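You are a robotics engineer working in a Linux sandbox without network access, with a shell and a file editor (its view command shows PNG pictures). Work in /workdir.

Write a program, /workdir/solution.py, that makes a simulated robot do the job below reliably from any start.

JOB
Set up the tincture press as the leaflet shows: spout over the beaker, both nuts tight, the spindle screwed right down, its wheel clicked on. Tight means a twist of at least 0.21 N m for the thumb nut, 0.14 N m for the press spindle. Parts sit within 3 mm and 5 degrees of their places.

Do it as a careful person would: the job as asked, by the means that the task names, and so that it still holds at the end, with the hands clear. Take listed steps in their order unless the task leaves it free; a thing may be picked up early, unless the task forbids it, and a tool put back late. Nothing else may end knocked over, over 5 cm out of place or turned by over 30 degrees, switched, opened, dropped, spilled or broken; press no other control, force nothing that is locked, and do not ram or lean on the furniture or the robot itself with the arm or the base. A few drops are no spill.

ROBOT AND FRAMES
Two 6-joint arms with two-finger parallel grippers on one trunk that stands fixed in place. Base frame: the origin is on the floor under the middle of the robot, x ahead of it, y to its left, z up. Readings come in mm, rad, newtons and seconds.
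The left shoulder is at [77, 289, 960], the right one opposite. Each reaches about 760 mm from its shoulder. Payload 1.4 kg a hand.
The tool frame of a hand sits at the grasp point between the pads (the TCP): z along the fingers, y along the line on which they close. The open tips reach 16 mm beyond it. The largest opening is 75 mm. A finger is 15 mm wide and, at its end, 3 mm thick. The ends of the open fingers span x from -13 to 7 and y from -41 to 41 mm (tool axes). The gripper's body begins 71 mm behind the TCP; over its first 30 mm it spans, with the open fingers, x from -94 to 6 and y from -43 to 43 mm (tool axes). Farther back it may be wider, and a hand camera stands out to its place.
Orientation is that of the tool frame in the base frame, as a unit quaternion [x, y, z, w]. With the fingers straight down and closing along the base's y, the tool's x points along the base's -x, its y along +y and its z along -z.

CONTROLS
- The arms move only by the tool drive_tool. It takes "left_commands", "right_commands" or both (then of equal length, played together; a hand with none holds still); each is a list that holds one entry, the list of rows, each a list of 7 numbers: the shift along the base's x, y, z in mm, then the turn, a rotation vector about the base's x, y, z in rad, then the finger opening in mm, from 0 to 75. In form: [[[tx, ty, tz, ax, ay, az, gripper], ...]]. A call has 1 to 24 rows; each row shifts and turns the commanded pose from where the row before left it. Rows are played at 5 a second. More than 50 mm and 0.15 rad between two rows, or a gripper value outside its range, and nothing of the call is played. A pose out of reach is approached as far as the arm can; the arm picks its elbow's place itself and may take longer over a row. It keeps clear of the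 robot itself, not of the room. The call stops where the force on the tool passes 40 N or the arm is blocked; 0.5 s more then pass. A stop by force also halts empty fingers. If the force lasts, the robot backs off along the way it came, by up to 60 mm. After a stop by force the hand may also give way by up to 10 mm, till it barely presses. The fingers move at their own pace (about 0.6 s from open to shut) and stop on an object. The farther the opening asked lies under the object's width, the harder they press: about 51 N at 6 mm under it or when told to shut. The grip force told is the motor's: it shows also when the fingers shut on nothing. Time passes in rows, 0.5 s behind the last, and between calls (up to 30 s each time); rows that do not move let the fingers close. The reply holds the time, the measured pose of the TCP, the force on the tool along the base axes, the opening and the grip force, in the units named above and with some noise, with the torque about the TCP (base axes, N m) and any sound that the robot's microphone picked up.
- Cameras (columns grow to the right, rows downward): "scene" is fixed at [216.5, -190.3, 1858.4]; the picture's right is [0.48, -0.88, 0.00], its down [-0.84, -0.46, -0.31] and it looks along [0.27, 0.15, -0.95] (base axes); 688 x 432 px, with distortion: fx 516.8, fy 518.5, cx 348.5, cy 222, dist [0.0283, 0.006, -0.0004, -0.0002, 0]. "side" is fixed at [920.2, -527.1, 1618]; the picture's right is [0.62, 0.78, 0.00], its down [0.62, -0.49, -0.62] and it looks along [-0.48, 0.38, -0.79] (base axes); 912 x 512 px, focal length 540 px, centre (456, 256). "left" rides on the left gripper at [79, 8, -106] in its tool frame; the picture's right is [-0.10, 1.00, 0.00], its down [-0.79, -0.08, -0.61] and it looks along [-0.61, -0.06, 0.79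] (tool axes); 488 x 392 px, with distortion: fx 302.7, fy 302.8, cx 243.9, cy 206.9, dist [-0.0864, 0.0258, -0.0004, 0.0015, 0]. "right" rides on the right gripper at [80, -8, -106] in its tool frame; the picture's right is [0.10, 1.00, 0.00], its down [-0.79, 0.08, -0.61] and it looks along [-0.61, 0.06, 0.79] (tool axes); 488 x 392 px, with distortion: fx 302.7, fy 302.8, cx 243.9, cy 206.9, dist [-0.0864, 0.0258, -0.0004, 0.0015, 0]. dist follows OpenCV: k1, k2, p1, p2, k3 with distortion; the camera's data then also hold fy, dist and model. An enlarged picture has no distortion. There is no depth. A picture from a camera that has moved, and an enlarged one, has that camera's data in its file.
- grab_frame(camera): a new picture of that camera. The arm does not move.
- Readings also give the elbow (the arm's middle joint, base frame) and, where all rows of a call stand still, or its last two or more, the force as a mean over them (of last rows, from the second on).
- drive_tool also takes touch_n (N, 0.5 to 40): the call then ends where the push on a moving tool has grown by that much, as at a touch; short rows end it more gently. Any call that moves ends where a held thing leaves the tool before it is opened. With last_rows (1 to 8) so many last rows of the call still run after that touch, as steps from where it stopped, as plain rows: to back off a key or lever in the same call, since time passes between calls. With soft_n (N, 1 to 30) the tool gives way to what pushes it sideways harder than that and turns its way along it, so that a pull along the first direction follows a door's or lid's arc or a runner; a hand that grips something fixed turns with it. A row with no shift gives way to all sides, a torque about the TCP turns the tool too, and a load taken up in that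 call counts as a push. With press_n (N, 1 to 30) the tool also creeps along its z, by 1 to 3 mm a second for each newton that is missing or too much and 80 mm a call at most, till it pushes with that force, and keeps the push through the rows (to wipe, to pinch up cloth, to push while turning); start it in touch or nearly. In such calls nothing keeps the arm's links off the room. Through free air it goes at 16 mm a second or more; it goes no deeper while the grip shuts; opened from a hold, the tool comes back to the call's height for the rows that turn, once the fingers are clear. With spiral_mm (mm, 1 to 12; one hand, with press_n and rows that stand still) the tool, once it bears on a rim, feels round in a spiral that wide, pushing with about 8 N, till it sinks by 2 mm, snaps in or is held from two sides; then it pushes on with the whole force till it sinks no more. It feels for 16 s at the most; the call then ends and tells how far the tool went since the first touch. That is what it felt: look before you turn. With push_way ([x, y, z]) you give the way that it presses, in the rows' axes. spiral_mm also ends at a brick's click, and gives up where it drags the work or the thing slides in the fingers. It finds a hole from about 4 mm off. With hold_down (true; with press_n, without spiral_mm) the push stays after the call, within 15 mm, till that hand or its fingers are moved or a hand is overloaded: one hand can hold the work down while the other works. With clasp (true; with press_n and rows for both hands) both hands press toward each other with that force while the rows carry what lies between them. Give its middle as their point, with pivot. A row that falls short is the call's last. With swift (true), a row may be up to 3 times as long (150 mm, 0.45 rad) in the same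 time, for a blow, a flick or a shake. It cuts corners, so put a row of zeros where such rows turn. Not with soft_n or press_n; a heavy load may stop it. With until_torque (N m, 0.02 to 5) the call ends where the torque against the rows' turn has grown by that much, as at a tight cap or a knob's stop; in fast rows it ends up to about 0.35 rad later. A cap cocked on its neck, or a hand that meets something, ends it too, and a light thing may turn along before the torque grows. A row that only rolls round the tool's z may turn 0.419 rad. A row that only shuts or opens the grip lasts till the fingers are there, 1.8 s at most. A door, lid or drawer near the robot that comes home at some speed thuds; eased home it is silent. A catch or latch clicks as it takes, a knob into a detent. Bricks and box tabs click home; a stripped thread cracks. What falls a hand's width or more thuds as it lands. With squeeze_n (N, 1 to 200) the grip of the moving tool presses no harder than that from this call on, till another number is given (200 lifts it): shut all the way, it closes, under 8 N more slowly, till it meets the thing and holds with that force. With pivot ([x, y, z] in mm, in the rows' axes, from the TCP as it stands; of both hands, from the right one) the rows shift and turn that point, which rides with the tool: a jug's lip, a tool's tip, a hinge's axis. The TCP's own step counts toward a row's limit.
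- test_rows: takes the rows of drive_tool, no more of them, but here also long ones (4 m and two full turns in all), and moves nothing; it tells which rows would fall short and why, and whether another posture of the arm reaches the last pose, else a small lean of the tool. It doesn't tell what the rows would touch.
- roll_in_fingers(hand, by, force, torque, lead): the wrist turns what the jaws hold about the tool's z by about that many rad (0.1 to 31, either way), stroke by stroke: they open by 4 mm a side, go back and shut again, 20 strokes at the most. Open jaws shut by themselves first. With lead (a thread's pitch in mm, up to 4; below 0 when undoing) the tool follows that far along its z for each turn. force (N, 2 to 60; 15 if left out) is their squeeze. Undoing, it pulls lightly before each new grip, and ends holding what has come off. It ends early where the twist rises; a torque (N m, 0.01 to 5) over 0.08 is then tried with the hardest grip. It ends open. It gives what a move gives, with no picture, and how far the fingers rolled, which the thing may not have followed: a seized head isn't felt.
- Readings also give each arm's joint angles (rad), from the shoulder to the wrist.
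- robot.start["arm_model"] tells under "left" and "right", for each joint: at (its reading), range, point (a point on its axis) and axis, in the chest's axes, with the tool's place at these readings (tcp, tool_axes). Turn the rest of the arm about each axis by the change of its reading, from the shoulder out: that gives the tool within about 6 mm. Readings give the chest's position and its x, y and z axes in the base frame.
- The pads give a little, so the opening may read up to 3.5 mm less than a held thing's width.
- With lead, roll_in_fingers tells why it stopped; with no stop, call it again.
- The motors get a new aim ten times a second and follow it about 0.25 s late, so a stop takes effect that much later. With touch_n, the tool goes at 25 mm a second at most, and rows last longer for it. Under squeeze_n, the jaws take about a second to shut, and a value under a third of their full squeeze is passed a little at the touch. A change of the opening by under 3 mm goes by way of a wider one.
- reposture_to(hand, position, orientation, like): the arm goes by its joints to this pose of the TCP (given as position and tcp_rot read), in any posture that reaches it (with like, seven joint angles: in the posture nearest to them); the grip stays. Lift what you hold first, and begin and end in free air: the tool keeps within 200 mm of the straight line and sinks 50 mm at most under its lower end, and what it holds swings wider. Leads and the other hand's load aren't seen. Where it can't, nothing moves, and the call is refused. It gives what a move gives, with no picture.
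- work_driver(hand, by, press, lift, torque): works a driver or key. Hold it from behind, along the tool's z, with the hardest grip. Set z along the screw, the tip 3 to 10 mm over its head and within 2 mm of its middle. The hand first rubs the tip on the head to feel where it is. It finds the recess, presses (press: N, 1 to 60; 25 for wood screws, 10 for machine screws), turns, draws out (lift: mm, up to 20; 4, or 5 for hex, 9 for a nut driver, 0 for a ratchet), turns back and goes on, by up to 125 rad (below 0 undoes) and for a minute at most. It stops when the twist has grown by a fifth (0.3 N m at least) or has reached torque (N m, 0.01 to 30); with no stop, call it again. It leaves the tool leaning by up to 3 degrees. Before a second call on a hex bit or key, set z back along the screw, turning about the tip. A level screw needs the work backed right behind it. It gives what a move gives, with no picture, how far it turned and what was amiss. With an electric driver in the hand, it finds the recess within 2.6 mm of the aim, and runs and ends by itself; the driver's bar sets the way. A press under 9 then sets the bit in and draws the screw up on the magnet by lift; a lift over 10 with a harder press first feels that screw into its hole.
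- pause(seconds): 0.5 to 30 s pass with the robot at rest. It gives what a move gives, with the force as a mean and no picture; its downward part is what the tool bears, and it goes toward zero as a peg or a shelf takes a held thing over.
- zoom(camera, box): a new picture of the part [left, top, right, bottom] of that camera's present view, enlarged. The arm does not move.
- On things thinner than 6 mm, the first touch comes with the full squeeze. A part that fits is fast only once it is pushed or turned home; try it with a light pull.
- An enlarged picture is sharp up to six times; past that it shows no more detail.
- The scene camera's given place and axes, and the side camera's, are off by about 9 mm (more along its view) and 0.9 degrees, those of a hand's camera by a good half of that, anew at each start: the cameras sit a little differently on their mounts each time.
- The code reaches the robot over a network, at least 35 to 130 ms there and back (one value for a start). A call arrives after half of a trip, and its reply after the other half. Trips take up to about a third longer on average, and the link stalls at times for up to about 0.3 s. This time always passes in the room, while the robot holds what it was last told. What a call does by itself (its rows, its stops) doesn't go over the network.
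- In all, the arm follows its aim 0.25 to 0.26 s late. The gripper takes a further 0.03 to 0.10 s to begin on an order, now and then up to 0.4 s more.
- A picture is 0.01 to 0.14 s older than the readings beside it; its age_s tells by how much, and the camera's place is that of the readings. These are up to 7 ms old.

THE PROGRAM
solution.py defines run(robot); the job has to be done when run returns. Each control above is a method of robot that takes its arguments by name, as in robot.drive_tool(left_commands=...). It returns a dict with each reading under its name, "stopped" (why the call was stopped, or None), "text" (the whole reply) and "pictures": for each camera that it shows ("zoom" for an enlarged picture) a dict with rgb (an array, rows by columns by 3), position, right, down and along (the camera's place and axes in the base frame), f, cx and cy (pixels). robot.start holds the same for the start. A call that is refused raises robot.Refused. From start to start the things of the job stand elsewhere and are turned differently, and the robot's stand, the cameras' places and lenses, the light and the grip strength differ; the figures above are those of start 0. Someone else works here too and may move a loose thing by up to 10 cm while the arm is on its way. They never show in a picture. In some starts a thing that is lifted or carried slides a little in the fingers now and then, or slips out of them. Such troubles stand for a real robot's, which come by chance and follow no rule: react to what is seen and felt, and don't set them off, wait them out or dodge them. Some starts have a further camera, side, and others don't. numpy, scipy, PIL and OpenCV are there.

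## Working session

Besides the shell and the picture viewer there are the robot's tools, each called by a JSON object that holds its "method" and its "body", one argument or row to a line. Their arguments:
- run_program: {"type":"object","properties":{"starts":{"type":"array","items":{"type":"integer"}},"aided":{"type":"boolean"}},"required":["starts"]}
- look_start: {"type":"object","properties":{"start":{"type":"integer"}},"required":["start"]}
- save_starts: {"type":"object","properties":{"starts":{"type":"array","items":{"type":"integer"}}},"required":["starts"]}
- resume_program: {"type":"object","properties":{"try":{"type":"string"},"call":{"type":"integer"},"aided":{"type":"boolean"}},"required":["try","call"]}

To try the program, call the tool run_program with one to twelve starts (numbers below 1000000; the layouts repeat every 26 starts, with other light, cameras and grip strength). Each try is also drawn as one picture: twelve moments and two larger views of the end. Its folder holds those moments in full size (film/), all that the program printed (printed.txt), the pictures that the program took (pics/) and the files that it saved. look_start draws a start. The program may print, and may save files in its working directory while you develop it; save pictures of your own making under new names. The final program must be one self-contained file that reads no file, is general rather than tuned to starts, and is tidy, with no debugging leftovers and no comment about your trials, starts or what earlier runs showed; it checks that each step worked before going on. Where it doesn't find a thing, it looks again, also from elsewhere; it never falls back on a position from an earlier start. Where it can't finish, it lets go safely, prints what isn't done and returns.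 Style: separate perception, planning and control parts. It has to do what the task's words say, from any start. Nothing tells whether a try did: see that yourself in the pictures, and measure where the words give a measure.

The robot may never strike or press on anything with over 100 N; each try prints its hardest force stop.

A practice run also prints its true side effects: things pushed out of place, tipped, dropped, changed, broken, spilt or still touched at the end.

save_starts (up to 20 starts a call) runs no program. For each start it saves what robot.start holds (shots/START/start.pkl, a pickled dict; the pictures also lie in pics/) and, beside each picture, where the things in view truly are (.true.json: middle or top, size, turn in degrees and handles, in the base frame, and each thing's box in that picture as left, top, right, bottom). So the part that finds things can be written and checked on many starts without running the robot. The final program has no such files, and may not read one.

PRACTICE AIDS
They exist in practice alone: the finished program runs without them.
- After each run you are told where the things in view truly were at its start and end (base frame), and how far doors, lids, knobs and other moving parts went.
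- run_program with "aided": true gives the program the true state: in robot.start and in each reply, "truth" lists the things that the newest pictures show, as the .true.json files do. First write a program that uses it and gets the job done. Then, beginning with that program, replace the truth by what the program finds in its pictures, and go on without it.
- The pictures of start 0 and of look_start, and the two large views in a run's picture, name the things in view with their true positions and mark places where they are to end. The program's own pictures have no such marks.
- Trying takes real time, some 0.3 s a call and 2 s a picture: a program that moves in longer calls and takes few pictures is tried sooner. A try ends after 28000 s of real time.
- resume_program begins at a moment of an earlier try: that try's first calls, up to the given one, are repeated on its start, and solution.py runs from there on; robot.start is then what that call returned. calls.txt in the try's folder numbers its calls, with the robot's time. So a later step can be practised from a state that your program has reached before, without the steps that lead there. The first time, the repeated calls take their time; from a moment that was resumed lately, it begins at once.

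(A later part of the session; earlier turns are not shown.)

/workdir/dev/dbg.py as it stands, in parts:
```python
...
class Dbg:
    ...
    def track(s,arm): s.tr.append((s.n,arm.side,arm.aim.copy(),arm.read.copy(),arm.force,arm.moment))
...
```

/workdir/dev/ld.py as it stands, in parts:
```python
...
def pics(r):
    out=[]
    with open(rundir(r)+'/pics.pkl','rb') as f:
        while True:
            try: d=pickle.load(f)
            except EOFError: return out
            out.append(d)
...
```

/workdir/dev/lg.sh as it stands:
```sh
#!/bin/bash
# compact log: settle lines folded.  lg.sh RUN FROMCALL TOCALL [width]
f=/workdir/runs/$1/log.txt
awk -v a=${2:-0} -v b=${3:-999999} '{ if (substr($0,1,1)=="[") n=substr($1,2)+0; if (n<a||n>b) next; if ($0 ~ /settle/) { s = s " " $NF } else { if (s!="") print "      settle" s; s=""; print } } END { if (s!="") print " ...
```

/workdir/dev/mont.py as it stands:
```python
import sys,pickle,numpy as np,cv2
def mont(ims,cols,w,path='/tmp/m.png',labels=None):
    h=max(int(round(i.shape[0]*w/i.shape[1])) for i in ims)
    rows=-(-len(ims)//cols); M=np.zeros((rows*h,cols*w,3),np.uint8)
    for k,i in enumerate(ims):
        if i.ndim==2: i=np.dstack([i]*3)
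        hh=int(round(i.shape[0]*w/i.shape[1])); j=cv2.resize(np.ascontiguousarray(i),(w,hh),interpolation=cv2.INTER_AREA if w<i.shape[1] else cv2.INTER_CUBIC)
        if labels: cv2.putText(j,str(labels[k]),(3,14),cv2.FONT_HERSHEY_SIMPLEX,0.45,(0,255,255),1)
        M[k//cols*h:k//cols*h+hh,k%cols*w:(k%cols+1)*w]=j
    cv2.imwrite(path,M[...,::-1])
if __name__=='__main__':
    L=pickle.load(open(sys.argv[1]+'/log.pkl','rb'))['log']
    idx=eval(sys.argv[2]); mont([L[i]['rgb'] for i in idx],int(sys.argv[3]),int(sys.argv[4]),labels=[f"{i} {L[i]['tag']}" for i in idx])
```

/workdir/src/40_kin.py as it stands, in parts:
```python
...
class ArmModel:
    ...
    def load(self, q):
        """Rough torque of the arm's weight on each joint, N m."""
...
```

```bash
cd /workdir; dev/lg.sh 026_start6 803 880 240 | grep -v "TEXT hardest"; dev/lg.sh 026_start3 806 880 240
```

```text
[803 t1574] press 0.60 drift [2.8 -3.3 4.3 0.7 -0.9 0.8] ['#226', '#227']
[803 t1574] placed 0.55 [4.4 -11. -0.4 -0.4 0.1 0.4] TRUE [450, 138, 932] [899, 966] y-130 t0 #228
[803 t1574] DONE spindle screwed down TRUE [450, 138, 932] [899, 966] y-130 t0 want [450.7 135.2 931.5]
[803 t1574] CHECKPOINT spindle 803 cpu 304
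[803 t1574] transfer wheel to [301.7 -28.3 740.] lean 0.00
[805 t1583] aim left [4.8 -6.5 13. -9.2 -0.7 8.1]
[805 t1583] take wheel right cost 2.67 tilt 12.00 open 73.60 back [0. 0. 45.]
[807 t1587] inspect wheel 0.62 shift [0.3 0.4 3.6] at [296.2 -312.3 763.8] lean 0.32 TRUE [303, -308, 760] [748, 772] y-167 t0 #229
[809 t1589] between 0.66 [2.2 5.5 0.5 0.1 0.6 -0.5]
 settle 1.87 1.57 1.63
[812 t1594] width 55.70 55.60
[814 t1595] load 0.63 [-13.7 3.4 -4.7 0.2 0.2 -0.1] w 55.70 #230
[815 t1600] STOP drive_tool stopped in row 13 (right hand): the arm was blocked (forearm on something outside); the commanded pose is now the measured one
[815 t1600] TROUBLE the right forearm leant on something, up to 14 N | stops so far: 1 | stopped in row 13 (right hand): the arm was blocked (forearm on something outside); the commanded pose is now the measured one
[815 t1600] CHECKPOINT setback 815 cpu 308
[815 t1600] SETBACK the right arm was stopped: stopped in row 13 (right hand): the arm was blocked (forearm on something outside); the commanded pose is now the measured one
[816 t1600] load 0.63 [1. -1.6 0.4 0. 0. 0.] w 55.70 #231
[817 t1604] TEXT the right forearm leant on something, up to 23 N
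[818 t1604] load 0.63 [-0.3 1.1 -0.4 -0. 0. 0.] w 55.70 #232
[819 t1608] TEXT the right forearm leant on something, up to 36 N | hardest press of base, trunk or arm so far: 36 N
[819 t1608] down [304.7 -62. 796.] [60.5 106.3 -41.8 -36.5 4.9 44.1]
[820 t1609] TEXT the right forearm leant on something, up to 36 N | hardest press of base, trunk or arm so far: 36 N
[821 t1610] TEXT the right forearm leant on something, up to 7 N | hardest press of base, trunk or arm so far: 36 N
[822 t1612] TEXT the right forearm leant on something, up to 4 N | hardest press of base, trunk or arm so far: 36 N
[824 t1618] aim right [8.8 -16.7 18.3 -11.4 6.7 9.3]
[833 t1618] check wheel 0.53 [-18.2 4.3 0.2]
[833 t1618] check press 0.60 [1.4 -1.1 1.4 -0.2 -0.7 0.] #233
[833 t1618] take wheel left cost 7.71 tilt -15.00 open 73.60 back [0. 0. 45.]
[835 t1642] aim left [0. -3.8 6.2 -2.9 -1.7 2.1]
[836 t1642] inspect wheel 0.66 shift [-17. 5.1 3.] at [287.7 -56.9 755.] lean 0.16 TRUE [290, -55, 752] [740, 764] y-104 t0 #234
[838 t1645] between 0.64 [-0.3 2. -1.4 -0.6 0.3 0.3]
 settle 2.54
 settle 0.73
[840 t1649] width 55.60 55.60
[842 t1650] load 0.65 [3.5 1.6 -2.3 0.1 -0.1 -0.2] w 55.60 #235
[842 t1650] bring 1.51 0.00
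[844 t1655] load 0.59 [-0.1 2.1 -1.1 0.1 0. -0.2] w 55.60 #236
[845 t1655] press 0.57 drift [2.9 0.4 5.8 -1.2 -0. 1.2] ['#237', '#238']
 settle 0.99
 settle 0.72
[847 t1659] hover [-0.8 6.8 14. 0.6 0.3 13.5]
[848 t1661] entered [13.4 -11.7 17.4 1.6 0.4 2.9]
[849 t1662] TEXT heard: snap | hardest press of base, trunk or arm so far: 36 N
[849 t1662] lowered [-4.8 7. 12.7 1.3 0.3 1.3] [9. -2.5 5.1]
[850 t1662] load 0.58 [-0.2 6. 1.6 0.1 0. -0.2] w 55.60 #239
[851 t1662] press 0.57 drift [0.9 4.8 5.5 -0.5 -0.2 2.1] ['#240', '#241']
[851 t1662] wheel seen [-0.8 -3.2 11.5 0.9 0.6 0.6] [-2.8 1.3 11.2 1.6 0.4 1.4] [9. -2.5 5.1] TRUE [450, 139, 967] [955, 979] y-58 t0 TRUE [450, 139, 932] [899, 966] y-130 t0
[852 t1670] press 10 [-22.6 31.6 10.1 0.9 0.4 0.3] [5.8 -2.1 10.7] TRUE [450, 139, 967] [955, 979] y-58 t0 TRUE [450, 139, 932] [899, 966] y-130 t0
[853 t1670] load 0.57 [-1.2 40.2 0. 0.1 0. -0.1] w 55.60 #242
[854 t1670] press 0.57 drift [-0.8 2.4 3. -0.6 0.1 0.9] ['#243', '#244']
[854 t1670] wheel seen [-2.2 -7.1 13.4 0.9 0.6 0.6] [-5.9 -5. 10.7 1.5 0.7 0.3] [5.8 -2.1 10.7] TRUE [450, 139, 967] [955, 979] y-58 t0 TRUE [450, 139, 932] [899, 966] y-130 t0
[855 t1677] press 15 [-19. 21. 8.8 0.3 1. -0.3] [2.2 0.3 16.4] TRUE [450, 139, 967] [955, 979] y-58 t0 TRUE [450, 139, 932] [899, 966] y-130 t0
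[856 t1677] load 0.56 [-1.1 30.7 0.9 0. 0. -0.1] w 55.60 #245
[857 t1677] press 0.56 drift [-0.9 -0.4 1.4 -1.3 0.6 0.4] ['#246', '#247']
[857 t1677] wheel seen [-2.8 -6.4 12.8 0.8 0.5 0.5] [-6.7 -7.2 8.4 0.8 1.2 -0.3] [2.2 0.3 16.4] TRUE [450, 139, 967] [955, 979] y-58 t0 TRUE [450, 139, 932] [899, 966] y-130 t0
[858 t1684] press 20 [-17.8 12.6 7.2 0. 1.3 -1.1] [-0.2 1.1 20.] TRUE [450, 139, 967] [955, 979] y-58 t0 TRUE [450, 139, 932] [899, 966] y-130 t0
[859 t1684] load 0.55 [0.9 23.8 0.9 -0. -0. -0.1] w 55.60 #248
[860 t1684] press 0.56 drift [-1. -2.5 0.1 -1.7 0.9 -0.3] ['#249', '#250']
[860 t1684] wheel seen [-2.9 -5.7 11.8 0.7 0.5 0.5] [-6.9 -8.5 6.2 0.3 1.5 -1.1] [-0.2 1.1 20.] TRUE [450, 139, 967] [955, 979] y-58 t0 TRUE [450, 139, 932] [899, 966] y-130 t0
[861 t1691] press 25 [-17.5 13.3 6.1 -0.6 1.7 -1.6] [-2.9 2.7 24.8] TRUE [450, 138, 967] [955, 979] y-58 t0 TRUE [450, 139, 932] [899, 966] y-130 t0
[862 t1691] load 0.52 [0.3 26.2 -0.9 0.1 0. -0.2] w 55.60 #251
[863 t1691] press 0.56 drift [-0.4 -3.3 0.1 -2. 1.4 -0.7] ['#252', '#253']
[863 t1691] wheel seen [-1.9 -6.3 12.6 0.7 0.5 0.4] [-5.4 -10. 7. -0.1 1.9 -1.5] [-2.9 2.7 24.8] TRUE [451, 138, 967] [955, 979] y-58 t0 TRUE [451, 139, 932] [899, 966] y-130 t0
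[864 t1698] press 30 [-5.7 -5.3 6.6 0.8 2.7 -7.9] [-5.6 4.3 28.6] TRUE [451, 138, 967] [955, 979] y-58 t0 TRUE [451, 139, 932] [899, 966] y-130 t0
[865 t1698] load 0.52 [-0. 21.8 0.4 0. -0. -0.1] w 55.60 #254
[866 t1698] press 0.55 drift [8.8 -15.4 -1.6 -0.9 2.3 -7.1] ['#255', '#256']
[866 t1698] wheel end [-2. -9.1 13.8 0.7 0.5 0.5] [3.7 -24.9 6.4 1.1 2.8 -7.9] [-5.6 4.3 28.6] TRUE [451, 138, 967] [955, 979] y-58 t0 TRUE [451, 138, 932] [899, 966] y-130 t0
[867 t1703] pull 1.89 [-11. 6. 21.9]
[870 t1706] STOP drive_tool stopped in row 1 (left hand): the force on the tool passed its limit at 40 N (the readings are from after the stop); the commanded pose is now the measured one
[873 t1707] press 0.57 drift [-6.3 5.7 5.7 -0.4 0.7 3.6] ['#257', '#258']
[873 t1707] placed 0.50 [4.1 -3. 11.4 0.3 0.3 -0.] TRUE [450, 138, 967] [955, 979] y-57 t0 #259
[873 t1707] DONE wheel clicked on TRUE [450, 138, 967] [955, 979] y-57 t0 want [450.7 135.2 966.8]
[873 t1707] CHECKPOINT wheel 873 cpu 358
[876 t1718] aim left [0.4 -43.3 164.3 -114.7 -14.8 5.9]
[807 t1503] load 0.52 [-0.5 -4.5 0.5 0.1 -0. -0.2] w 55.30 #226
[808 t1503] press 0.63 drift [1.6 -5.4 7. -2. 0.2 1.3] ['#227', '#228']
 settle 6.47 4.25 3.48 3.88 4.07 3.33
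[815 t1512] hover [-27.8 33.3 -138.7 -1.4 3.7 11.9]
[816 t1514] entered [-33. 43.3 -141.9 -1.1 4.4 10.7]
[817 t1516] STOP drive_tool stopped in row 9 (right hand): it sank and bears again, or is held from two sides; the commanded pose is now the measured one
[817 t1516] felt [-32.7 36.9 -143. 0.5 2.6 0.9] [1.3 -0.9 0.3] the right tool went since the first touch: [0.2, -0.1, -0.4] | heard: snap | stopped in row 9 (right hand): it sank and bears again, or is held from two sides; the commanded pos
[818 t1516] load 0.53 [-0.2 3.6 0.7 -0.1 0. 0.1] w 55.30 #229
[819 t1516] press 0.63 drift [3. -2.3 12.2 -0.8 1.3 1.3] ['#230', '#231']
[819 t1516] wheel seen [-30.5 35.5 -148.8 -0.7 1.4 0.9] [-29.5 38.6 -143.6 0.6 2.5 0.9] [1.3 -0.9 0.3] TRUE [399, 30, 967] [953, 980] y165 t2 TRUE [399, 29, 932] [899, 966] y178 t0
[820 t1523] press 10 [-48.4 15.3 -144.9 1.3 1.9 -0.1] [3. 1.6 9.9] TRUE [399, 30, 967] [954, 980] y164 t2 TRUE [399, 29, 932] [899, 966] y178 t0
[821 t1523] load 0.51 [-2.4 32.4 3.6 0.2 0.1 -0.2] w 55.30 #232
[822 t1523] press 0.62 drift [4.1 -2.5 11.8 -0.4 1.2 0.4] ['#233', '#234']
[822 t1523] wheel seen [-21.9 27.8 -152.5 -0.6 1.5 0.8] [-19.7 30.8 -147.7 1. 2.5 -0.1] [3. 1.6 9.9] TRUE [399, 30, 967] [954, 980] y164 t2 TRUE [399, 29, 932] [899, 966] y178 t0
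[823 t1530] press 15 [-38.7 8.3 -146. 1.8 2.4 -1.3] [-1.4 -1.2 14.] TRUE [399, 30, 967] [954, 979] y164 t1 TRUE [399, 29, 932] [899, 966] y178 t0
[824 t1530] load 0.50 [-2.8 34. 5. 0.2 0.1 -0.2] w 55.30 #235
[825 t1530] press 0.62 drift [3.7 0.6 14.5 0.2 1.7 -0.5] ['#236', '#237']
[825 t1530] wheel seen [-9.7 17.8 -157.1 -0.7 1.5 0.7] [-8.1 24. -149.6 1.5 3. -1.2] [-1.4 -1.2 14.] TRUE [399, 30, 967] [954, 979] y164 t1 TRUE [399, 29, 932] [899, 966] y178 t0
[826 t1536] press 20 [-29.2 3.1 -150.3 2.2 2.2 -1.6] [-4.7 -4.8 19.4] TRUE [399, 29, 967] [954, 979] y164 t0 TRUE [399, 29, 932] [899, 966] y178 t0
[827 t1536] load 0.50 [-2.1 31.8 3.6 0.2 0.1 -0.3] w 55.30 #238
[828 t1536] press 0.63 drift [5.6 0.2 14. 0.7 1.4 -0.9] ['#239', '#240']
[828 t1536] wheel seen [-4.7 12.8 -159.8 -0.8 1.7 0.7] [-1.2 18.6 -152.8 1.9 2.8 -1.6] [-4.7 -4.8 19.4] TRUE [399, 30, 967] [954, 979] y164 t0 TRUE [399, 29, 932] [899, 966] y178 t0
[829 t1543] press 25 [-10.7 9.5 -152.8 2.3 2.1 -7.] [-7.9 -7.9 23.8] TRUE [399, 30, 967] [955, 979] y164 t0 TRUE [399, 29, 932] [899, 966] y178 t0
[830 t1543] load 0.51 [-0.7 25.2 3.6 0. 0. -0.1] w 55.30 #241
[831 t1543] press 0.63 drift [13.6 6.6 14.7 0.8 1.2 -6.2] ['#242', '#243']
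[831 t1543] wheel seen [0.3 9.1 -163.6 -0.7 1.5 0.6] [11.3 22. -156. 2.1 2.5 -6.9] [-7.9 -7.9 23.8] TRUE [400, 30, 967] [955, 979] y164 t0 TRUE [399, 29, 932] [899, 966] y178 t0
[832 t1549] press 30 [-3.1 11.7 -157.2 2. 1.7 -7.9] [-10.2 -9.8 29.3] TRUE [400, 30, 967] [955, 979] y163 t0 TRUE [400, 29, 932] [899, 966] y178 t0
[833 t1549] load 0.52 [0.2 20.8 3.6 0.1 0. -0.2] w 55.30 #244
[834 t1549] press 0.62 drift [15.1 6.4 13.8 0.5 0.9 -7.1] ['#245', '#246']
[834 t1549] wheel end [2.4 9.3 -167.4 -0.7 1.5 0.6] [14.9 22.1 -160.7 1.8 2.1 -7.9] [-10.2 -9.8 29.3] TRUE [400, 30, 967] [955, 979] y163 t0 TRUE [400, 30, 932] [899, 966] y178 t0
[835 t1554] pull 0.72 [-11. -11.2 20.3]
[838 t1557] STOP drive_tool stopped in row 1 (right hand): the force on the tool passed its limit at 40 N (the readings are from after the stop); the commanded pose is now the measured one
[841 t1558] press 0.43 drift [0.6 1.6 10.6 0.1 1.4 2.4] ['#247', '#248']
[841 t1558] placed 0.55 [-1.1 2.2 277. -0.1 0.3 -1.] TRUE [400, 30, 967] [955, 979] y163 t0 #249
[841 t1558] DONE wheel clicked on TRUE [400, 30, 967] [955, 979] y163 t0 want [405.9 33.1 966.8]
[841 t1558] CHECKPOINT wheel 841 cpu 374
[844 t1570] aim right [5.7 -70.3 183.2 -116.5 0.5 3.8]
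```

```bash
cd /workdir; dev/lg.sh 026_start4 449 484 220; echo ...; dev/lg.sh 026_start4 624 682 220
```

```text
[449 t808] press 0.52 drift [3.1 -3.3 2.5 1.8 0.4 0.3] ['#141', '#142']
[449 t808] placed 0.79 [-3.2 4.5 5.1 -0.7 -0.3 0.5] TRUE [462, -69, 912] [902, 923] y119 t0 #143
[449 t808] DONE bar on the posts TRUE [462, -69, 912] [902, 923] y119 t0 want [449.4 -71.6 912.3]
[449 t808] CHECKPOINT bar 449 cpu 268
[449 t808] take nut right cost 3.68 tilt -15.00 open 47.60 back [0. 0. 45.]
[451 t813] inspect nut 0.59 shift [1.4 0.9 1.1] at [343.6 -261.1 757.] lean 0.51 TRUE [357, -260, 756] [748, 764] y3 t0 #144
[453 t816] between 0.63 [-5.1 10.9 -0.1 -1.8 -0.5 0.]
 settle 1.55 0.87
[455 t818] width 28.20 29.60
[457 t820] load 0.55 [-2.3 2.8 0.5 -0.3 0.2 -0.] w 28.20 #145
[457 t820] bring 6.64 3.01
[459 t825] load 0.50 [-2. -4. 0.5 -0.3 0. 0.4] w 28.20 #146
[460 t825] press 0.49 drift [11.7 -2.2 4.4 1.3 0.7 1.2] ['#147', '#148']
 settle 4.43 1.80 1.40 0.97
[464 t831] hover [1.2 3.7 -132.2 0.4 -0. 14.]
[465 t833] entered [8.7 11.8 -131.3 0.1 -1. 8.6]
[466 t833] load 0.54 [12.5 -14.7 -3.2 -0.2 0.1 0.4] w 28.20 #149
[467 t833] press 0.50 drift [4.9 -4. 4.4 1.5 -1.1 0.5] ['#150', '#151']
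[467 t833] on thread [5.7 -2.9 -131.4 0.4 0.8 9.]
[468 t843] stroke True [-4.7 -6.4 -2.1 -2.4 0.4 -1.8] [-8.3 -4.9 -2.9] Mz 0.11 lag6 10.8 28.20
[469 t844] pull 1.11 [-11.7 -6.3 -7.8]
[475 t856] aim right [-0.1 -6.9 15. -37.9 0.1 6.3]
[477 t856] press 0.50 drift [12.7 -2.8 5.7 3.8 0.8 0.7] ['#152', '#153']
[477 t856] placed 0.50 [-5.7 1. -261.8 -1.4 0.1 10.7] TRUE [493, -127, 934] [926, 942] y-74 t0 #154
[479 t859] seen 0.47 [8.2 -5.6 -0.1 -1.5 0.9 9.2] height 10.66 TRUE [493, -127, 934] [926, 942] y-74 t0 #155
 settle 16.97 16.69
[482 t865] CHECKPOINT setback 482 cpu 276
[482 t865] SETBACK the fingers missed the nut
[483 t866] TEXT right hand out of reach, approached as far as the arm can: row 1 (row 1: the arm can't take that pose from this posture; short by 0.0 mm and 0.105 rad)
...
[624 t1124] press 0.60 drift [-0.1 2. -4.5 0.8 -0.5 0.4] ['#176', '#177']
[624 t1124] placed 0.56 [5.4 6.5 -0. -1.6 0.3 0.9] TRUE [493, -127, 926] [918, 934] y71 t0 #178
[624 t1124] DONE first nut tight TRUE [493, -127, 926] [918, 934] y71 t0 want [480.1 -130.4 925.6]
[624 t1124] CHECKPOINT nut 624 cpu 295
[624 t1124] take nut right cost 4.66 tilt -30.00 open 47.60 back [0. 0. 45.]
[626 t1130] inspect nut 0.60 shift [0.1 -0.6 1.4] at [454.6 -329.4 757.4] lean 0.12 TRUE [470, -325, 756] [748, 764] y-115 t0 #179
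[628 t1132] between 0.57 [-2.9 7.3 -0.2 -1.3 0.2 -0.4]
 settle 1.48 0.73
[630 t1135] width 28.90 29.60
[632 t1136] load 0.59 [0.5 -4.1 -0.3 -1.7 0.1 -0.4] w 28.90 #180
[632 t1136] bring inf 0.52
[632 t1136] CHECKPOINT setback 632 cpu 297
[632 t1136] SETBACK the nut cannot be put on as it is held
[633 t1136] load 0.59 [-1.4 -0.2 0.8 -0. 0. 0.1] w 28.90 #181
[635 t1139] load 0.62 [-1.8 -13. 1. -0.7 0.1 0.3] w 28.60 #182
[636 t1141] down [432.5 -316.5 756.7] [-1.5 -0.1 5.5 -0.9 2.1 0.7]
[640 t1149] aim right [1.1 -7.2 11.5 -5.2 3.7 0.1]
[652 t1149] check spindle 0.63 [-0.2 -0. -0.]
[652 t1149] check wheel 0.26 [0.6 -2.5 -2.2]
[652 t1149] check nut 0.76 [1.6 1.2 -0.]
[652 t1149] check press 0.62 [-1. -0.5 -1.4 0.1 0.9 0.4] #183
[652 t1149] found wheel 0.60 [432. -497. 759.] l23 of ['wheel'] #184
[652 t1149] take nut right cost 3.87 tilt -15.00 open 47.60 back [0. 0. 45.]
[654 t1166] inspect nut 0.64 shift [1.4 -0.2 0.6] at [433.8 -316.7 756.6] lean 0.56 TRUE [450, -311, 756] [748, 764] y-109 t0 #185
[656 t1169] between 0.64 [4.4 4.8 -0.3 -0.4 1.1 1.2]
 settle 1.93 1.91 0.81
[659 t1173] width 28.70 29.60
[661 t1174] load 0.52 [3.6 -18.8 -1.2 -1.3 0.4 1.4] w 28.70 #186
[661 t1174] bring 7.64 2.62
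[663 t1180] load 0.54 [3.5 -3.7 -0.8 -0.4 0. 0.6] w 28.60 #187
[664 t1180] press 0.75 drift [4.7 4.4 -2.2 1.5 0. 1.7] ['#188', '#189']
 settle 2.11 9.99 7.30 5.56 6.64 6.45
[671 t1189] hover [-20.9 -2.7 35.8 1.5 -3.9 17.2]
[672 t1190] entered [-29. -5.2 39.8 4.1 -11.7 10.5]
[673 t1209] TEXT the right tool went since the first touch: [33.8, 27.4, -75.2]
[673 t1209] felt [3.6 6.1 51.5 14.4 -43.1 -77.7] [11.9 9.6 2.] the right tool went since the first touch: [33.8, 27.4, -75.2] TRUE [474, 24, 862] [853, 871] y5 t3
[674 t1209] load 0.53 [-0.8 0.9 0.2 -0.4 0. 0.3] w 28.60 #190
[675 t1209] press 0.45 drift [37.6 13.7 5.5 -2.4 7.7 -7.3] ['#191', '#192']
[675 t1209] on thread [-28.7 -1.4 43.6 18.9 -53. -67.1]
[675 t1209] CHECKPOINT setback 675 cpu 315
[675 t1209] SETBACK the right arm does not reach
[676 t1209] load 0.52 [-1.6 -4.6 0.4 -0.2 0. 0.4] w 28.60 #193
[678 t1216] load 0.63 [-2.5 3. 0.6 0.5 -0.1 -0.7] w 28.60 #194
[679 t1218] down [319.3 37.3 748.2] [122.2 22.5 -7.5 -31.3 8.8 0.3]
[681 t1220] TEXT heard: thud
```

```bash
cd /workdir; dev/lg.sh 026_start9 216 300 220; echo; dev/lg.sh 026_start10 0 60 260
```

```text
[216 t386] press 0.46 drift [3. 9.5 0.4 0.2 0.9 1.5] ['#68', '#69']
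[216 t386] placed 0.72 [-0.2 -18.6 -0. 0.3 0.1 0.5] TRUE [405, -83, 848] [820, 876] y48 t0 #70
[216 t386] DONE basket in the pan TRUE [405, -83, 848] [820, 876] y48 t0 want [391.8 -85.5 848.]
[216 t386] CHECKPOINT basket 216 cpu 200
[216 t386] take pouch left cost 0.90 tilt 34.00 open 65 back [0. 0. 45.]
[219 t394] inspect pouch 0.41 shift [1.5 1.7 1.4] at [311.1 345.2 771.6] lean 0.47 TRUE [321, 346, 770] [748, 792] y-161 t0 #71
[221 t396] between 0.42 [22.6 -12.9 0.1 0.3 0.7 1.]
 settle 1.63 1.09
[223 t400] width 46.90 47
[225 t401] load 0.44 [-5.4 -4.1 -3.6 -0.1 -0.3 -0.5] w 46.90 #72
[225 t401] bring 7.97 0.00
[227 t406] load 0.50 [-9.1 1.6 -6.8 1.2 0.4 -1.2] w 46.90 #73
[228 t406] press 0.54 drift [-0.7 -5.6 -1.5 -0.6 -1.1 0.7] ['#74', '#75']
 settle 2.42 2.97 2.57 1.31 1.00
[233 t412] hover [-21.5 -5.2 -22.2 0.5 0.1 58.8]
[234 t413] entered [5.4 0.7 -22. 0. 3.2 47.4]
[235 t415] lowered [4.8 1.5 -5.4 0.8 0.2 28.4] [2.4 -0.4 3.2]
[236 t415] load 0.50 [1.6 -40. 1.6 -0.2 0. -0.2] w 46.90 #76
[237 t415] press 0.46 drift [-0.8 1.2 -0.5 1.4 -0.7 0.9] ['#77', '#78']
[237 t415] inserted [13.2 -44.4 -5.7 0.3 0.1 28.3]
[242 t424] press 0.44 drift [-5.8 -3.2 -1. -1.1 -0.8 3.3] ['#79', '#80']
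[242 t424] placed 0.22 [21.4 -8.4 0.2 7.5 7.9 -0.3] TRUE [402, -79, 893] [870, 915] y-117 t1 #81
[242 t424] CHECKPOINT setback 242 cpu 205
[242 t424] SETBACK the pouch does not sit right
[245 t434] TEXT heard: thud
[257 t434] check bar 0.86 [-0. 0. 0.1]
[257 t434] check sleeve 0.80 [0. 0. 0.]
[257 t434] check ram 0.77 [-0. -0. -0.]
[257 t434] check nut 0.72 [-0. 0.1 0.]
[257 t434] check sleeve 0.74 [0. 0.1 -0.]
[257 t434] check nut 0.66 [0.1 0.9 0.2]
[257 t434] check wheel 0.53 [0.1 0. 0.]
[257 t434] check press 0.58 [0.2 -0.5 0.4 0.3 -0.3 -0.1] #82
[261 t448] press 0.40 drift [-0.7 0.3 -1.7 0.4 -1.2 0.1] ['#83', '#84']
[261 t448] placed 0.25 [14.1 -7.3 260.9 -2.8 14.7 -7.8] TRUE [-141, 656, 22] [0, 44] y19 t0 #85
[261 t448] CHECKPOINT setback 261 cpu 214
[261 t448] SETBACK the pouch does not sit right
[275 t456] check bar 0.86 [-0. 0. 0.1]
[275 t456] check sleeve 0.80 [0. 0. 0.]
[275 t456] check ram 0.77 [-0. -0. -0.]
[275 t456] check nut 0.72 [-0. 0.1 0.]
[275 t456] check sleeve 0.74 [0. 0.1 -0.]
[275 t456] check nut 0.66 [0.1 0.9 0.2]
[275 t456] check wheel 0.52 [0.1 0. 0.]
[275 t456] check press 0.58 [0.2 -0.5 0.3 0.3 -0.3 -0.1] #86
[275 t456] take pouch right cost 9.08 tilt 12.00 open 65 back [0. 0. 45.]
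[278 t475] inspect pouch 0.04 shift [0.6 -0.3 -0.3] at [382.8 -74.7 833.9] lean 0.51 TRUE [-141, 656, 22] [0, 44] y19 t0 #87
[278 t475] CHECKPOINT setback 278 cpu 224
[278 t475] SETBACK the pouch is not where it was
[293 t486] check bar 0.86 [-0. 0. 0.1]
[293 t486] check sleeve 0.79 [0. 0. 0.]
[293 t486] check ram 0.77 [-0. -0. -0.]
[293 t486] check nut 0.71 [-0. 0.1 0.]
[293 t486] check sleeve 0.74 [0. 0.1 -0.]
[293 t486] check nut 0.66 [0. 0.9 0.2]
[293 t486] check wheel 0.52 [0.1 0. 0.]
[293 t486] check press 0.58 [0.2 -0.5 0.4 0.3 -0.3 -0.1] #88
[297 t503] press 0.49 drift [-1. 3.3 -1.2 -0.2 0.4 -0.4] ['#89', '#90']
[297 t503] placed 0.12 [-18.3 15.3 -1308.6 1. 0.1 1.9] TRUE [-141, 656, 22] [0, 44] y19 t0 #91
[297 t503] CHECKPOINT setback 297 cpu 235
[297 t503] SETBACK the pouch is not on the press

[1 t4] aim left [-2.3 -4.1 2.6 -0.2 -5.4 -1.4]
[2 t9] aim right [-5.4 -10.4 6.9 0.9 -7.4 -8.5]
[14 t9] camera scene [-7.5 -18.3 -0. -0. 0. -12.5]
[14 t9] found bar 0.85 [573. 145. 759.] l1 nut 0.78 [417. 126. 756.] l0 sleeve 0.75 [672. 261. 777.] l0 sleeve 0.75 [718. 243. 777.] l0 pouch 0.66 [224. 630. 770.] l0 pan 0.65 [147. 735. 759.] l1 spindle 0.64 [747. 162. 773.] l1 strainer 0.60 [290. 547. 756.] 
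[18 t43] mount left 0.93 [6.3 7.6 4.5 -0.4 -3.9 5.4]
[19 t48] aim left [-7.2 20.5 -11.5 3.8 11.2 -17.]
[20 t48] sight left 0.57 [31.2 -51.9 29.4 7.7 14.9 -10.3] #1
[21 t53] aim left [10.6 -3.6 -2.4 -2.1 9.9 6.3]
[22 t53] sight left 0.57 [17.4 -8.6 -35.7 7.9 8.4 0.7] #2
[23 t56] aim left [-3.3 2.2 -2.1 -0.6 -1. -8.2]
[24 t56] sight left 0.52 [2.6 12.1 -8.7 -4.2 -2.3 0.8] #3
[26 t65] aim left [-3.1 2.8 -3.3 3.8 -3. -6.7]
[27 t65] sight left 0.67 [8.4 3.5 5.8 -0.9 1.1 2.8] #4
[30 t74] sight left 0.64 [2.5 -19.1 -1.7 4.4 -0.1 -0.5] #5
[33 t85] sight left 0.52 [0.2 5. -7.7 -1.4 4.1 -1.5] #6
[34 t88] TEXT left hand out of reach, approached as far as the arm can: row 5 (row 5: the arm would meet the robot's body; short by 3.0 mm and 0.017 rad)
[34 t88] TROUBLE left hand out of reach, approached as far as the arm can: row 5 (row 5: the arm would meet the robot's body; short by 3.0 mm and 0.017 rad)
[35 t92] aim left [-17.4 15.4 3.1 -3.6 -12.6 -35.2]
[36 t92] sight left 0.61 [-2.6 0.2 1.4 0.8 -0.5 3.3] #7
[36 t92] cal left [-0.3, 16.4, -13.2, -11.2, -17.7, -49.8, 0.0, 0.4, 1.4, 4.3, 6.3, 0.0, 3.3, 0.0, 0.0, 0.0, 1.2, 0.9, 0.9, -0.6, 0.0, 1.4, -0.6, 0.8, 2.6, -13.6, 0.0, -0.3, 0.0, 0.9, 0.7, 0.2, -0.1] [374.8 407.5 740.] -145.94
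[40 t95] mount right 0.90 [3.4 2.6 -5.7 1.1 -6.8 2.2]
[42 t103] aim left [2.5 0.6 5.1 -4.9 6.6 4.2]
[44 t112] aim right [-1.6 -4.3 1.1 12.6 1.5 -7.2]
[45 t112] sight right 0.63 [18. 38.5 33.1 -0.1 -3.8 -10.3] #8
[46 t116] aim right [-1.1 -1.9 5.7 -2.6 -2.9 -2.4]
[47 t116] sight right 0.56 [2.6 -0.4 1.1 -1.4 1.7 -0.4] #9
```

```bash
cd /workdir; cat src/40_kin.py | sed -n 1,110p; cat > dev/trk.py <<'E'
import pickle,sys,numpy as np
np.set_printoptions(suppress=True,linewidth=200,precision=2)
tr=pickle.load(open(f'/workdir/runs/{sys.argv[1]}/track.pkl','rb'))
a,b=int(sys.argv[2]),int(sys.argv[3])
for n,side,aim,read,f,m in tr:
    if a<=n<=b: print(n,side[0],read.round(2),'aim-read',((aim-read)*1e3).round().astype(int),'F',f.round(1))
E
python3 dev/trk.py 026_start4 455 484; python3 dev/trk.py 026_start4 661 680
```

```text
# ======================================================================================
# Planning: the arm's model and its calibration
# ======================================================================================

JOINT_RANGE = np.array([[-2.583, -1.536, 0.035, -1.536, 0.035, -2.059], [3.019, 2.059, 3.054, 1.536, 3.107, 2.059]])
UPPER_ARM, FOREARM_BACK, FOREARM, WRIST, HAND = 264.0, 60.0, 245.0, 74.0, (44.0, 0.0, 166.3)
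SHOULDER_HEIGHT = 960.0

# What is calibrated: the joints' offsets, their sag for each N m and their play, the seat of the hand
# and that of the arm (each a turn and a shift), and the lengths of three links.
OFFSET, SAG, PLAY, FLANGE, ROOT, LENGTH = (slice(first, first + 6) for first in range(0, 36, 6))
USUAL_ERROR = np.r_[np.zeros(6), np.array([0, 0.8, 1.5, 6, 5, 0, 2.5, 0, 0, 0, 1, 1]) / 1000, np.zeros(15)]
ERROR_DOUBT = np.r_[0.02, 0.03, 0.03, 0.04, 0.06, 0.06, np.array([0, 1.5, 2, 4, 4, 0, 1, 0, 0, 0, 1, 1]) / 1000,
                    0.004, 0.004, 0, 1.5, 1.5, 2.5, 0.005, 0.012, 0, 5, 3, 2, 1.5, 1.5, 1.5]
FITTED = np.diag(ERROR_DOUBT)[ERROR_DOUBT > 0]


class ArmModel:
    """Kinematics of one arm with a given error, and the place of the camera on its hand."""

    def __init__(self, side, error, mount=None):
        self.side, self.error, self.mount = side, error, mount
        self.sign = 1 if side == 'right' else -1
        self.root = shift(60, -300 * self.sign, SHOULDER_HEIGHT) @ motion(error[ROOT])
        self.flange = spin('x', -self.sign * np.pi / 2) @ shift(*HAND) @ motion(error[FLANGE])
        self.upper_arm, self.forearm, self.wrist = error[LENGTH] + (UPPER_ARM, FOREARM, WRIST)

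    def with_error(self, error):
        return ArmModel(self.side, error, self.mount)

    def links(self, q):
        """Frames at the shoulder, the elbow, the two wrist joints and the tool."""
        q = np.moveaxis(np.asarray(q), -1, 0)
        shoulder = self.root @ spin('z', self.sign * q[0]) @ shift(20) @ spin('y', q[1])
        elbow = shoulder @ shift(z=self.upper_arm) @ spin('y', q[2])
        pitch = elbow @ shift(-FOREARM_BACK, 0, self.forearm) @ spin('y', q[3])
        wrist = pitch @ shift(z=self.wrist) @ spin('x', self.sign * q[4])
        return shoulder, elbow, pitch, wrist, wrist @ spin('y', q[5]) @ self.flange

    def tool(self, q):
        return self.links(q)[-1]

    def jacobian(self, q):
        """The tool's turn and shift, in base axes, for each rad of each joint."""
        tool, others = self.tool(q), self.tool(q + 1e-4 * np.eye(6))
        turns = Rotation.from_matrix(others[:, :3, :3] @ tool[:3, :3].T).as_rotvec()
        return np.c_[turns, place(others) - place(tool)].T / 1e-4

    def joints(self, tool):
        """Joint angles for tool poses; not a number where the arm is too short."""
        local = inverse(self.root) @ tool @ inverse(self.flange)
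        x, y, z = np.moveaxis(local[..., :3, 3], -1, 0)
        azimuth = np.arctan2(y, x)
        local = spin('z', -azimuth) @ local
        roll_axis = local[..., :3, 1] * self.sign
        swing = np.arccos(np.clip(self.sign * roll_axis[..., 1], -1, 1))
        pitch = np.arctan2(roll_axis[..., 0], roll_axis[..., 2]) % (2 * np.pi)
        rest = spin('x', -self.sign * swing) @ spin('y', -pitch) @ local
        roll = np.arctan2(-rest[..., 2, 0], rest[..., 0, 0])
        out, up = np.hypot(x, y) - 20 - self.wrist * np.sin(pitch), z - self.wrist * np.cos(pitch)
        upper, lower = self.upper_arm, np.hypot(FOREARM_BACK, self.forearm)
        cosine = (out ** 2 + up ** 2 - upper ** 2 - lower ** 2) / (2 * upper * lower)
        bend = np.arccos(np.where(abs(cosine) < 1, cosine, np.nan))
        lift = np.arctan2(out, up) - np.arctan2(lower * np.sin(bend), upper + lower * cosine)
        elbow = bend + np.arctan2(FOREARM_BACK, self.forearm)
        return np.stack([self.sign * azimuth, lift, elbow, pitch - lift - elbow, swing, roll], -1)

    def room(self, q):
        """How far true joint angles are from the ends of their ranges and from the stretched elbow."""
        read = q - self.error[OFFSET]
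        room = np.minimum(read - JOINT_RANGE[0], JOINT_RANGE[1] - read)
        room[..., 2] = np.minimum(room[..., 2], (read[..., 2] - 0.45) / 2)
        room[..., 4] = (room[..., 4] - 0.3) / 2
        return np.nan_to_num(room, nan=-1.0).min(-1)

    def load(self, q):
        """Rough torque of the arm's weight on each joint, N m."""
        shoulder, elbow, pitch, wrist, tool = self.links(q)
        masses = ((1.2, (place(shoulder) + place(elbow)) / 2), (0.9, (place(elbow) + place(pitch)) / 2),
                  (0.45, place(wrist)), (0.8, place(tool, (-44, 0, -110))))
        axes = shoulder[..., :3, 1], elbow[..., :3, 1], pitch[..., :3, 1], self.sign * wrist[..., :3, 0]
        torque = np.zeros(np.shape(q))
        for k, (frame, axis) in enumerate(zip((shoulder, elbow, pitch, wrist), axes)):
            moment = sum(mass * (where - place(frame)) for mass, where in masses[k:])
            torque[..., k + 1] = (np.cross(moment, -9.81e-3 * UP) * axis).sum(-1)
        return torque

    def bias(self, load, slack):
        """True minus read joint angles; slack (-1 to 1) tells which way each joint last took up its play."""
        return self.error[OFFSET] + self.error[SAG] * load - self.error[PLAY] * slack

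    def balls(self, q):
        """Centres and radii of balls round the wrist and the forearm."""
        _, elbow, pitch, wrist, _ = (place(frame) for frame in self.links(q))
        centres = [wrist, (wrist + pitch) / 2] + [pitch + (elbow - pitch) * t for t in (0, 0.25, 0.5, 0.75, 1)]
        return np.stack(centres, -2), np.full(7, 48.0)

    def hulls(self, q, opening):
        """Sets of points whose hulls cover the arm and its hand."""
        shoulder, elbow, pitch, wrist, tool = self.links(q)
        joints = [place(self.root, (0, 0, -100))] + [place(frame) for frame in (shoulder, elbow, pitch, wrist)]
        balls = np.split(hand_balls(opening), [len(FINGER), 2 * len(FINGER)])
        return ([ball_corners(pair, (55, 55)) for pair in zip(joints, joints[1:])]
                + [ball_corners(apply(tool, group[:, :3]), group[:, 3] + 2) for group in balls])


SIGHT_DOUBT = np.array([0.004, 0.004, 0.004, 1.0, 1.0, 1.0])
SIGHT_POINT = shift(0, 0, 70)


456 r [ 0.17  0.21  2.36  0.23  1.57 -0.1 ] aim-read [ -4 -16 -11   5  -1  -2] F [ 0.6 -0.7 -4.2]
458 r [ 0.41  0.78  0.81  1.41  1.33 -1.54] aim-read [  2  10 -15  71 -10 -11] F [-8.9 -3.6 -4.9]
461 r [ 0.41  0.76  0.85  1.42  1.33 -1.55] aim-read [ -1 -16   0  29  -8  -5] F [-1.5 -0.3 -2.4]
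462 r [ 0.41  0.76  0.85  1.41  1.33 -1.46] aim-read [  1 -19  -2   6  -2   8] F [-3.2 -1.4 -2.8]
463 r [ 0.41  0.76  0.85  1.41  1.34 -1.43] aim-read [ -2 -23   3   2   5   5] F [12.1  5.6  2.8]
464 r [ 0.41  0.76  0.86  1.41  1.34 -1.41] aim-read [  0 -20  -3   2   2   6] F [-4.9 -2.4 -3.9]
465 r [ 0.41  0.77  0.85  1.41  1.34 -1.41] aim-read [-1 18  4  1 -7  2] F [-10.5  -5.3  -1.7]
468 r [0.42 0.73 0.92 1.36 1.85 1.46] aim-read [ 6 15 -2  5  1 11] F [-8.3 -4.9 -2.9]
469 r [0.42 0.76 0.88 1.4  1.85 1.46] aim-read [  0   1 -23  18  -2   0] F [-11.7  -6.3  -7.8]
470 r [0.41 0.73 0.92 1.36 1.85 1.46] aim-read [ 0 -9  7 -5  0  0] F [10.7  4.2  5.2]
471 r [0.42 0.73 0.93 1.36 1.85 1.46] aim-read [ 0  2 -5  3  0  0] F [-1.2 -1.1 -1.6]
473 r [0.42 0.75 0.81 1.43 1.85 1.46] aim-read [ -1  23 -30  45   0   0] F [-1.8 -2.3 -3. ]
475 r [ 0.4   0.81  0.72  1.4   1.33 -1.54] aim-read [ -3  -5   4 129  -9  -7] F [ 2.2  1.6 -2.2]
478 r [ 0.42  0.76  0.82  1.39  1.33 -1.56] aim-read [ 2  1 35 57 -9 18] F [9.5 3.7 6.1]
480 r [ 0.41  0.75  0.85  1.34  1.35 -1.37] aim-read [ 2 12 32 54 -7 35] F [9.2 2.1 7. ]
481 r [ 0.41  0.77  0.81  1.37  1.35 -1.4 ] aim-read [  2  17  34  54 -14  21] F [-5.6 -3.2 -0.4]
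662 r [ 0.7   0.8   0.73  1.42  1.36 -1.24] aim-read [ 8  3 13 25  0 -1] F [-5.3 -5.2 -4.7]
665 r [ 0.71  0.81  0.76  1.42  1.37 -1.23] aim-read [  3 -34  33 -19   7   6] F [-4.  -3.6 -4.2]
666 r [ 0.71  0.8   0.72  1.42  1.37 -1.2 ] aim-read [  2 -15  41   2  10  17] F [-4.6 -4.2 -3.4]
667 r [ 0.7   0.81  0.73  1.42  1.37 -1.24] aim-read [  1 -25  43   0   2   4] F [-2.6 -0.8 -1.3]
668 r [ 0.7   0.81  0.74  1.42  1.37 -1.24] aim-read [  2 -29  39  -2   1  -1] F [-1.1 -0.4 -2.7]
669 r [ 0.7   0.81  0.74  1.42  1.37 -1.26] aim-read [  0 -33  43   0   0   2] F [4.8 4.3 0.4]
670 r [ 0.7   0.81  0.74  1.42  1.37 -1.26] aim-read [  0 -36  48   0   0   0] F [4.5 3.9 1.1]
671 r [ 0.7   0.8   0.75  1.42  1.37 -1.26] aim-read [  0 -36  42  -2   0   1] F [5.8 4.  1.1]
672 r [ 0.7   0.84  0.72  1.41  1.37 -1.27] aim-read [ 0  7 31 10  0  4] F [1.5 2.5 1.2]
677 r [0.89 0.72 1.65 0.47 1.5  0.12] aim-read [  32   72 -163   56  129   -4] F [ 3.6  4.4 -2.2]
679 r [0.89 0.75 1.67 0.4  1.5  0.12] aim-read [  32  107 -178   59  133  -16] F [-3.2 -4.2  1.2]
680 r [0.87 0.68 1.81 0.33 1.39 0.13] aim-read [  24   69 -138   73  107   -5] F [ 5.   5.7 -1. ]
```

```bash
cd /workdir; grep -h " cal " runs/026_start*/log.txt | cut -c1-130; cat > /tmp/t2.py <<'E'
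import pickle,glob,numpy as np
np.set_printoptions(suppress=True,linewidth=200,precision=3)
for d in sorted(glob.glob('/workdir/runs/026_start*')):
    try: tr=pickle.load(open(d+'/track.pkl','rb'))
    except: continue
    for side in ('left','right'):
        R=np.array([t[3] for t in tr if t[1]==side]); A=np.array([t[2] for t in tr if t[1]==side])
        k=np.argsort(-A[:,3])[:6]
        print(d[-7:],side,'maxread',R.max(0),'minread',R.min(0),'top J4 aim',A[k,3],'read',R[k,3])
E
python3 /tmp/t2.py
```

```text
[36 t92 r672] cal left [-0.3, 16.4, -13.2, -11.2, -17.7, -49.8, 0.0, 0.4, 1.4, 4.3, 6.3, 0.0, 3.3, 0.0, 0.0, 0.0, 1.2, 0.9, 0.9, -
[40 t91 r625] cal left [-3.1, 11.4, -9.9, 64.1, 10.8, -11.4, 0.0, 0.9, 1.4, 8.2, 5.0, 0.0, 2.1, 0.0, 0.0, 0.0, 1.1, 0.7, -0.1, -0.
[62 t145 r690] cal right [10.5, 11.1, -1.9, -5.9, -1.1, -14.6, 0.0, 0.4, 0.5, 8.8, 5.2, 0.0, 2.0, 0.0, 0.0, 0.0, 0.7, 0.7, 0.1, -0
[37 t74 r624] cal left [2.6, 11.1, -8.3, -25.8, 17.7, 24.0, 0.0, 0.1, 1.8, 8.9, 5.3, 0.0, 1.8, 0.0, 0.0, 0.0, 0.8, 0.6, -0.3, 4.6,
[59 t130 r702] cal right [-2.4, 7.8, -1.3, -30.6, -17.4, 15.1, 0.0, 0.7, 0.3, 8.1, 5.7, 0.0, 2.9, 0.0, 0.0, 0.0, 1.2, 0.8, 0.9, -1
[39 t92 r566] cal left [0.8, 5.9, -5.3, 15.7, 7.6, -21.2, 0.0, 0.4, 1.1, 8.9, 6.5, 0.0, 2.6, 0.0, 0.0, 0.0, 1.6, 0.9, -0.0, 3.3, 0
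[60 t141 r634] cal right [-21.5, -0.5, -9.5, 88.7, -35.7, -1.8, 0.0, 0.6, 2.3, 6.8, 6.0, 0.0, 3.3, 0.0, 0.0, 0.0, 1.2, 0.9, 1.4, 6
[40 t85 r641] cal left [-2.3, 17.4, -25.6, -41.8, 4.1, 30.9, 0.0, -0.5, 1.8, 10.8, 5.0, 0.0, 2.3, 0.0, 0.0, 0.0, 0.9, 0.9, 2.6, -1
[62 t135 r709] cal right [9.1, 6.7, -18.2, -84.0, -2.6, 42.8, 0.0, 0.2, 3.5, 6.4, 5.0, 0.0, 2.2, 0.0, 0.0, 0.0, 0.8, 0.8, 3.6, 3.1
[39 t92 r616] cal left [0.0, 12.7, 3.0, -36.5, -12.6, 9.8, 0.0, 0.3, 0.6, 9.0, 4.8, 0.0, 2.3, 0.0, 0.0, 0.0, 1.0, 0.3, 1.0, 1.9, 0
[61 t143 r686] cal right [-20.7, 5.7, -1.6, 39.0, -20.7, 27.5, 0.0, 0.4, 1.7, 5.3, 6.8, 0.0, 2.5, 0.0, 0.0, 0.0, 0.7, 1.0, -0.4, -
[31 t74 r565] cal left [1.2, 0.4, -5.5, 15.6, -9.5, 6.5, 0.0, 0.3, 2.2, 7.1, 5.9, 0.0, 2.1, 0.0, 0.0, 0.0, 1.1, 0.9, -1.5, 1.2, 0.
[54 t132 r645] cal right [0.9, 9.8, -6.6, -28.8, -15.3, -0.8, 0.0, 0.3, 1.3, 8.4, 4.9, 0.0, 2.9, 0.0, 0.0, 0.0, 0.3, 1.1, 0.4, 0.7
[38 t74 r577] cal left [-1.9, 19.0, -11.7, 46.4, 3.8, 30.8, 0.0, 0.4, 1.9, 8.0, 4.8, 0.0, 2.3, 0.0, 0.0, 0.0, 1.4, 0.7, 2.0, 4.3, 
[62 t140 r669] cal right [-1.4, 9.5, -7.1, 63.4, 17.0, -38.7, 0.0, 0.5, 2.4, 9.8, 6.1, 0.0, 3.1, 0.0, 0.0, 0.0, 1.1, 0.7, -1.2, 4.
_start2 left maxread [1.451 1.148 2.363 1.4   2.538 1.916] minread [-2.201 -0.227  0.75  -0.536  0.586 -1.911] top J4 aim [1.404 1.376 1.366 1.341 1.341 1.341] read [1.4   1.374 1.374 1.333 1.33  1.345]
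_start2 right maxread [1.143 1.076 2.826 1.534 2.45  1.96 ] minread [-2.217 -0.869  0.846 -0.904  0.567 -1.913] top J4 aim [1.532 1.513 1.496 1.489 1.481 1.461] read [1.534 1.499 1.447 1.485 1.473 1.462]
_start3 left maxread [1.411 1.167 2.801 1.52  2.539 1.874] minread [-2.215 -0.227  0.703 -0.911  0.574 -1.958] top J4 aim [1.503 1.494 1.457 1.442 1.438 1.434] read [1.52  1.432 1.445 1.436 1.44  1.445]
_start3 right maxread [1.351 1.206 2.692 1.486 2.44  1.929] minread [-2.204 -0.278  0.695 -0.845  0.578 -1.904] top J4 aim [1.504 1.494 1.47  1.469 1.456 1.435] read [1.463 1.486 1.47  1.293 1.438 1.306]
_start4 left maxread [1.389 1.224 2.492 1.395 2.36  2.021] minread [-2.224 -0.215  0.708 -0.543  0.583 -1.824] top J4 aim [1.404 1.394 1.388 1.388 1.388 1.388] read [1.395 1.384 1.388 1.387 1.384 1.377]
_start4 right maxread [1.366 1.297 2.787 1.447 2.597 1.881] minread [-2.293 -0.739  0.52  -0.412  0.628 -1.899] top J4 aim [1.532 1.483 1.474 1.448 1.448 1.441] read [1.403 1.412 1.429 1.419 1.391 1.416]
_start5 left maxread [1.341 1.314 2.11  1.452 2.532 1.946] minread [-2.206 -0.227  0.663 -0.215  0.602 -1.909] top J4 aim [1.45 1.45 1.45 1.45 1.45 1.45] read [1.448 1.451 1.444 1.445 1.445 1.447]
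_start5 right maxread [1.08  1.351 2.839 1.497 2.56  1.894] minread [-2.309 -0.623  0.518 -0.737  0.586 -1.962] top J4 aim [1.488 1.488 1.488 1.488 1.488 1.488] read [1.481 1.491 1.471 1.483 1.497 1.492]
_start6 left maxread [1.242 1.025 2.766 1.504 2.55  1.876] minread [-2.214 -0.565  0.894  0.115  0.579 -1.881] top J4 aim [1.511 1.5   1.487 1.47  1.458 1.453] read [1.504 1.399 1.487 1.479 1.369 1.452]
_start6 right maxread [1.393 1.057 2.11  1.403 2.587 1.887] minread [-2.199 -0.225  0.704  0.122  0.597 -1.953] top J4 aim [1.404 1.365 1.365 1.365 1.365 1.341] read [1.403 1.366 1.358 1.368 1.347 1.32 ]
_start7 left maxread [1.444 1.211 2.364 1.399 2.577 1.995] minread [-2.204 -0.218  0.71  -0.616  0.6   -1.932] top J4 aim [1.404 1.39  1.39  1.39  1.39  1.389] read [1.399 1.389 1.389 1.383 1.382 1.39 ]
_start7 right maxread [1.494 1.101 2.775 1.509 2.552 1.873] minread [-2.211 -0.796  0.866 -0.902  0.627 -1.925] top J4 aim [1.509 1.496 1.49  1.478 1.449 1.446] read [1.509 1.496 1.491 1.473 1.45  1.45 ]
_start9 left maxread [1.404 1.017 2.355 1.4   2.548 1.946] minread [-2.215 -0.691  0.695  0.037  0.578 -1.901] top J4 aim [1.404 1.357 1.357 1.357 1.357 1.357] read [1.4   1.37  1.36  1.358 1.375 1.356]
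_start9 right maxread [1.298 1.103 2.875 1.421 2.503 1.925] minread [-2.205 -0.602  0.752 -0.855  0.454 -1.918] top J4 aim [1.418 1.404 1.388 1.388 1.388 1.366] read [1.421 1.393 1.387 1.382 1.375 1.364]
```

```bash
cd /workdir; python3 dev/ld.py 026_start9 "73,76,79,81" 4 380 raw; python3 dev/trk.py 026_start9 232 245; sed -n 234,246p runs/026_start9/calls.txt; python3 - <<'E'
import sys; sys.argv=['x']
exec(open('/workdir/dev/ld.py').read().split("if __name__")[0])
ps=pics('026_start9')
for i in (76,79,81): print(i,ps[i]['n'],ps[i]['opening'])
E
```

```text
232 l [0.58 0.87 1.02 1.12 0.94 1.62] aim-read [  2 -24  11 -15   1   0] F [11.2 -5.6  0.6]
233 l [0.58 0.87 1.02 1.12 0.94 1.59] aim-read [ 1 12 -4 -1 -1 -4] F [-0.1 -0.2  0.4]
234 l [0.58 0.89 1.03 1.12 0.94 1.59] aim-read [-2  9 -3 -2  0  0] F [ 0.6 -0.5 -0.1]
235 l [0.58 0.91 1.08 1.04 0.94 1.61] aim-read [ -1   3  29 -27   1  14] F [ 2.4 -0.4  3.2]
238 l [0.59 0.91 1.08 1.04 0.94 1.61] aim-read [0 1 0 0 0 2] F [ 1.9 -0.3  1.4]
240 l [0.58 0.9  0.98 1.18 0.95 1.61] aim-read [  3 -29 -13  -7  -7   1] F [-6.8  3.3 -3.8]
243 l [0.58 0.91 0.86 1.32 0.97 1.6 ] aim-read [  1   3 -22   4 -19   2] F [-12.8   6.8  -4.8]
245 l [-2.2  -0.22  1.66  1.36  1.58 -0.02] aim-read [-18 -15   1   1  -6 -14] F [ 2.   3.  -1.9]
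234 413.3 s drive_tool
235 414.7 s drive_tool
236 414.8 s zoom
237 415.4 s zoom
238 416.9 s drive_tool
239 422.5 s drive_tool
240 423.7 s drive_tool
241 423.8 s zoom
242 423.9 s zoom
243 425.9 s drive_tool
244 430.0 s drive_tool
245 433.8 s drive_tool
246 433.9 s zoom
76 236 46.9
79 242 47.7
81 242 47.7
```

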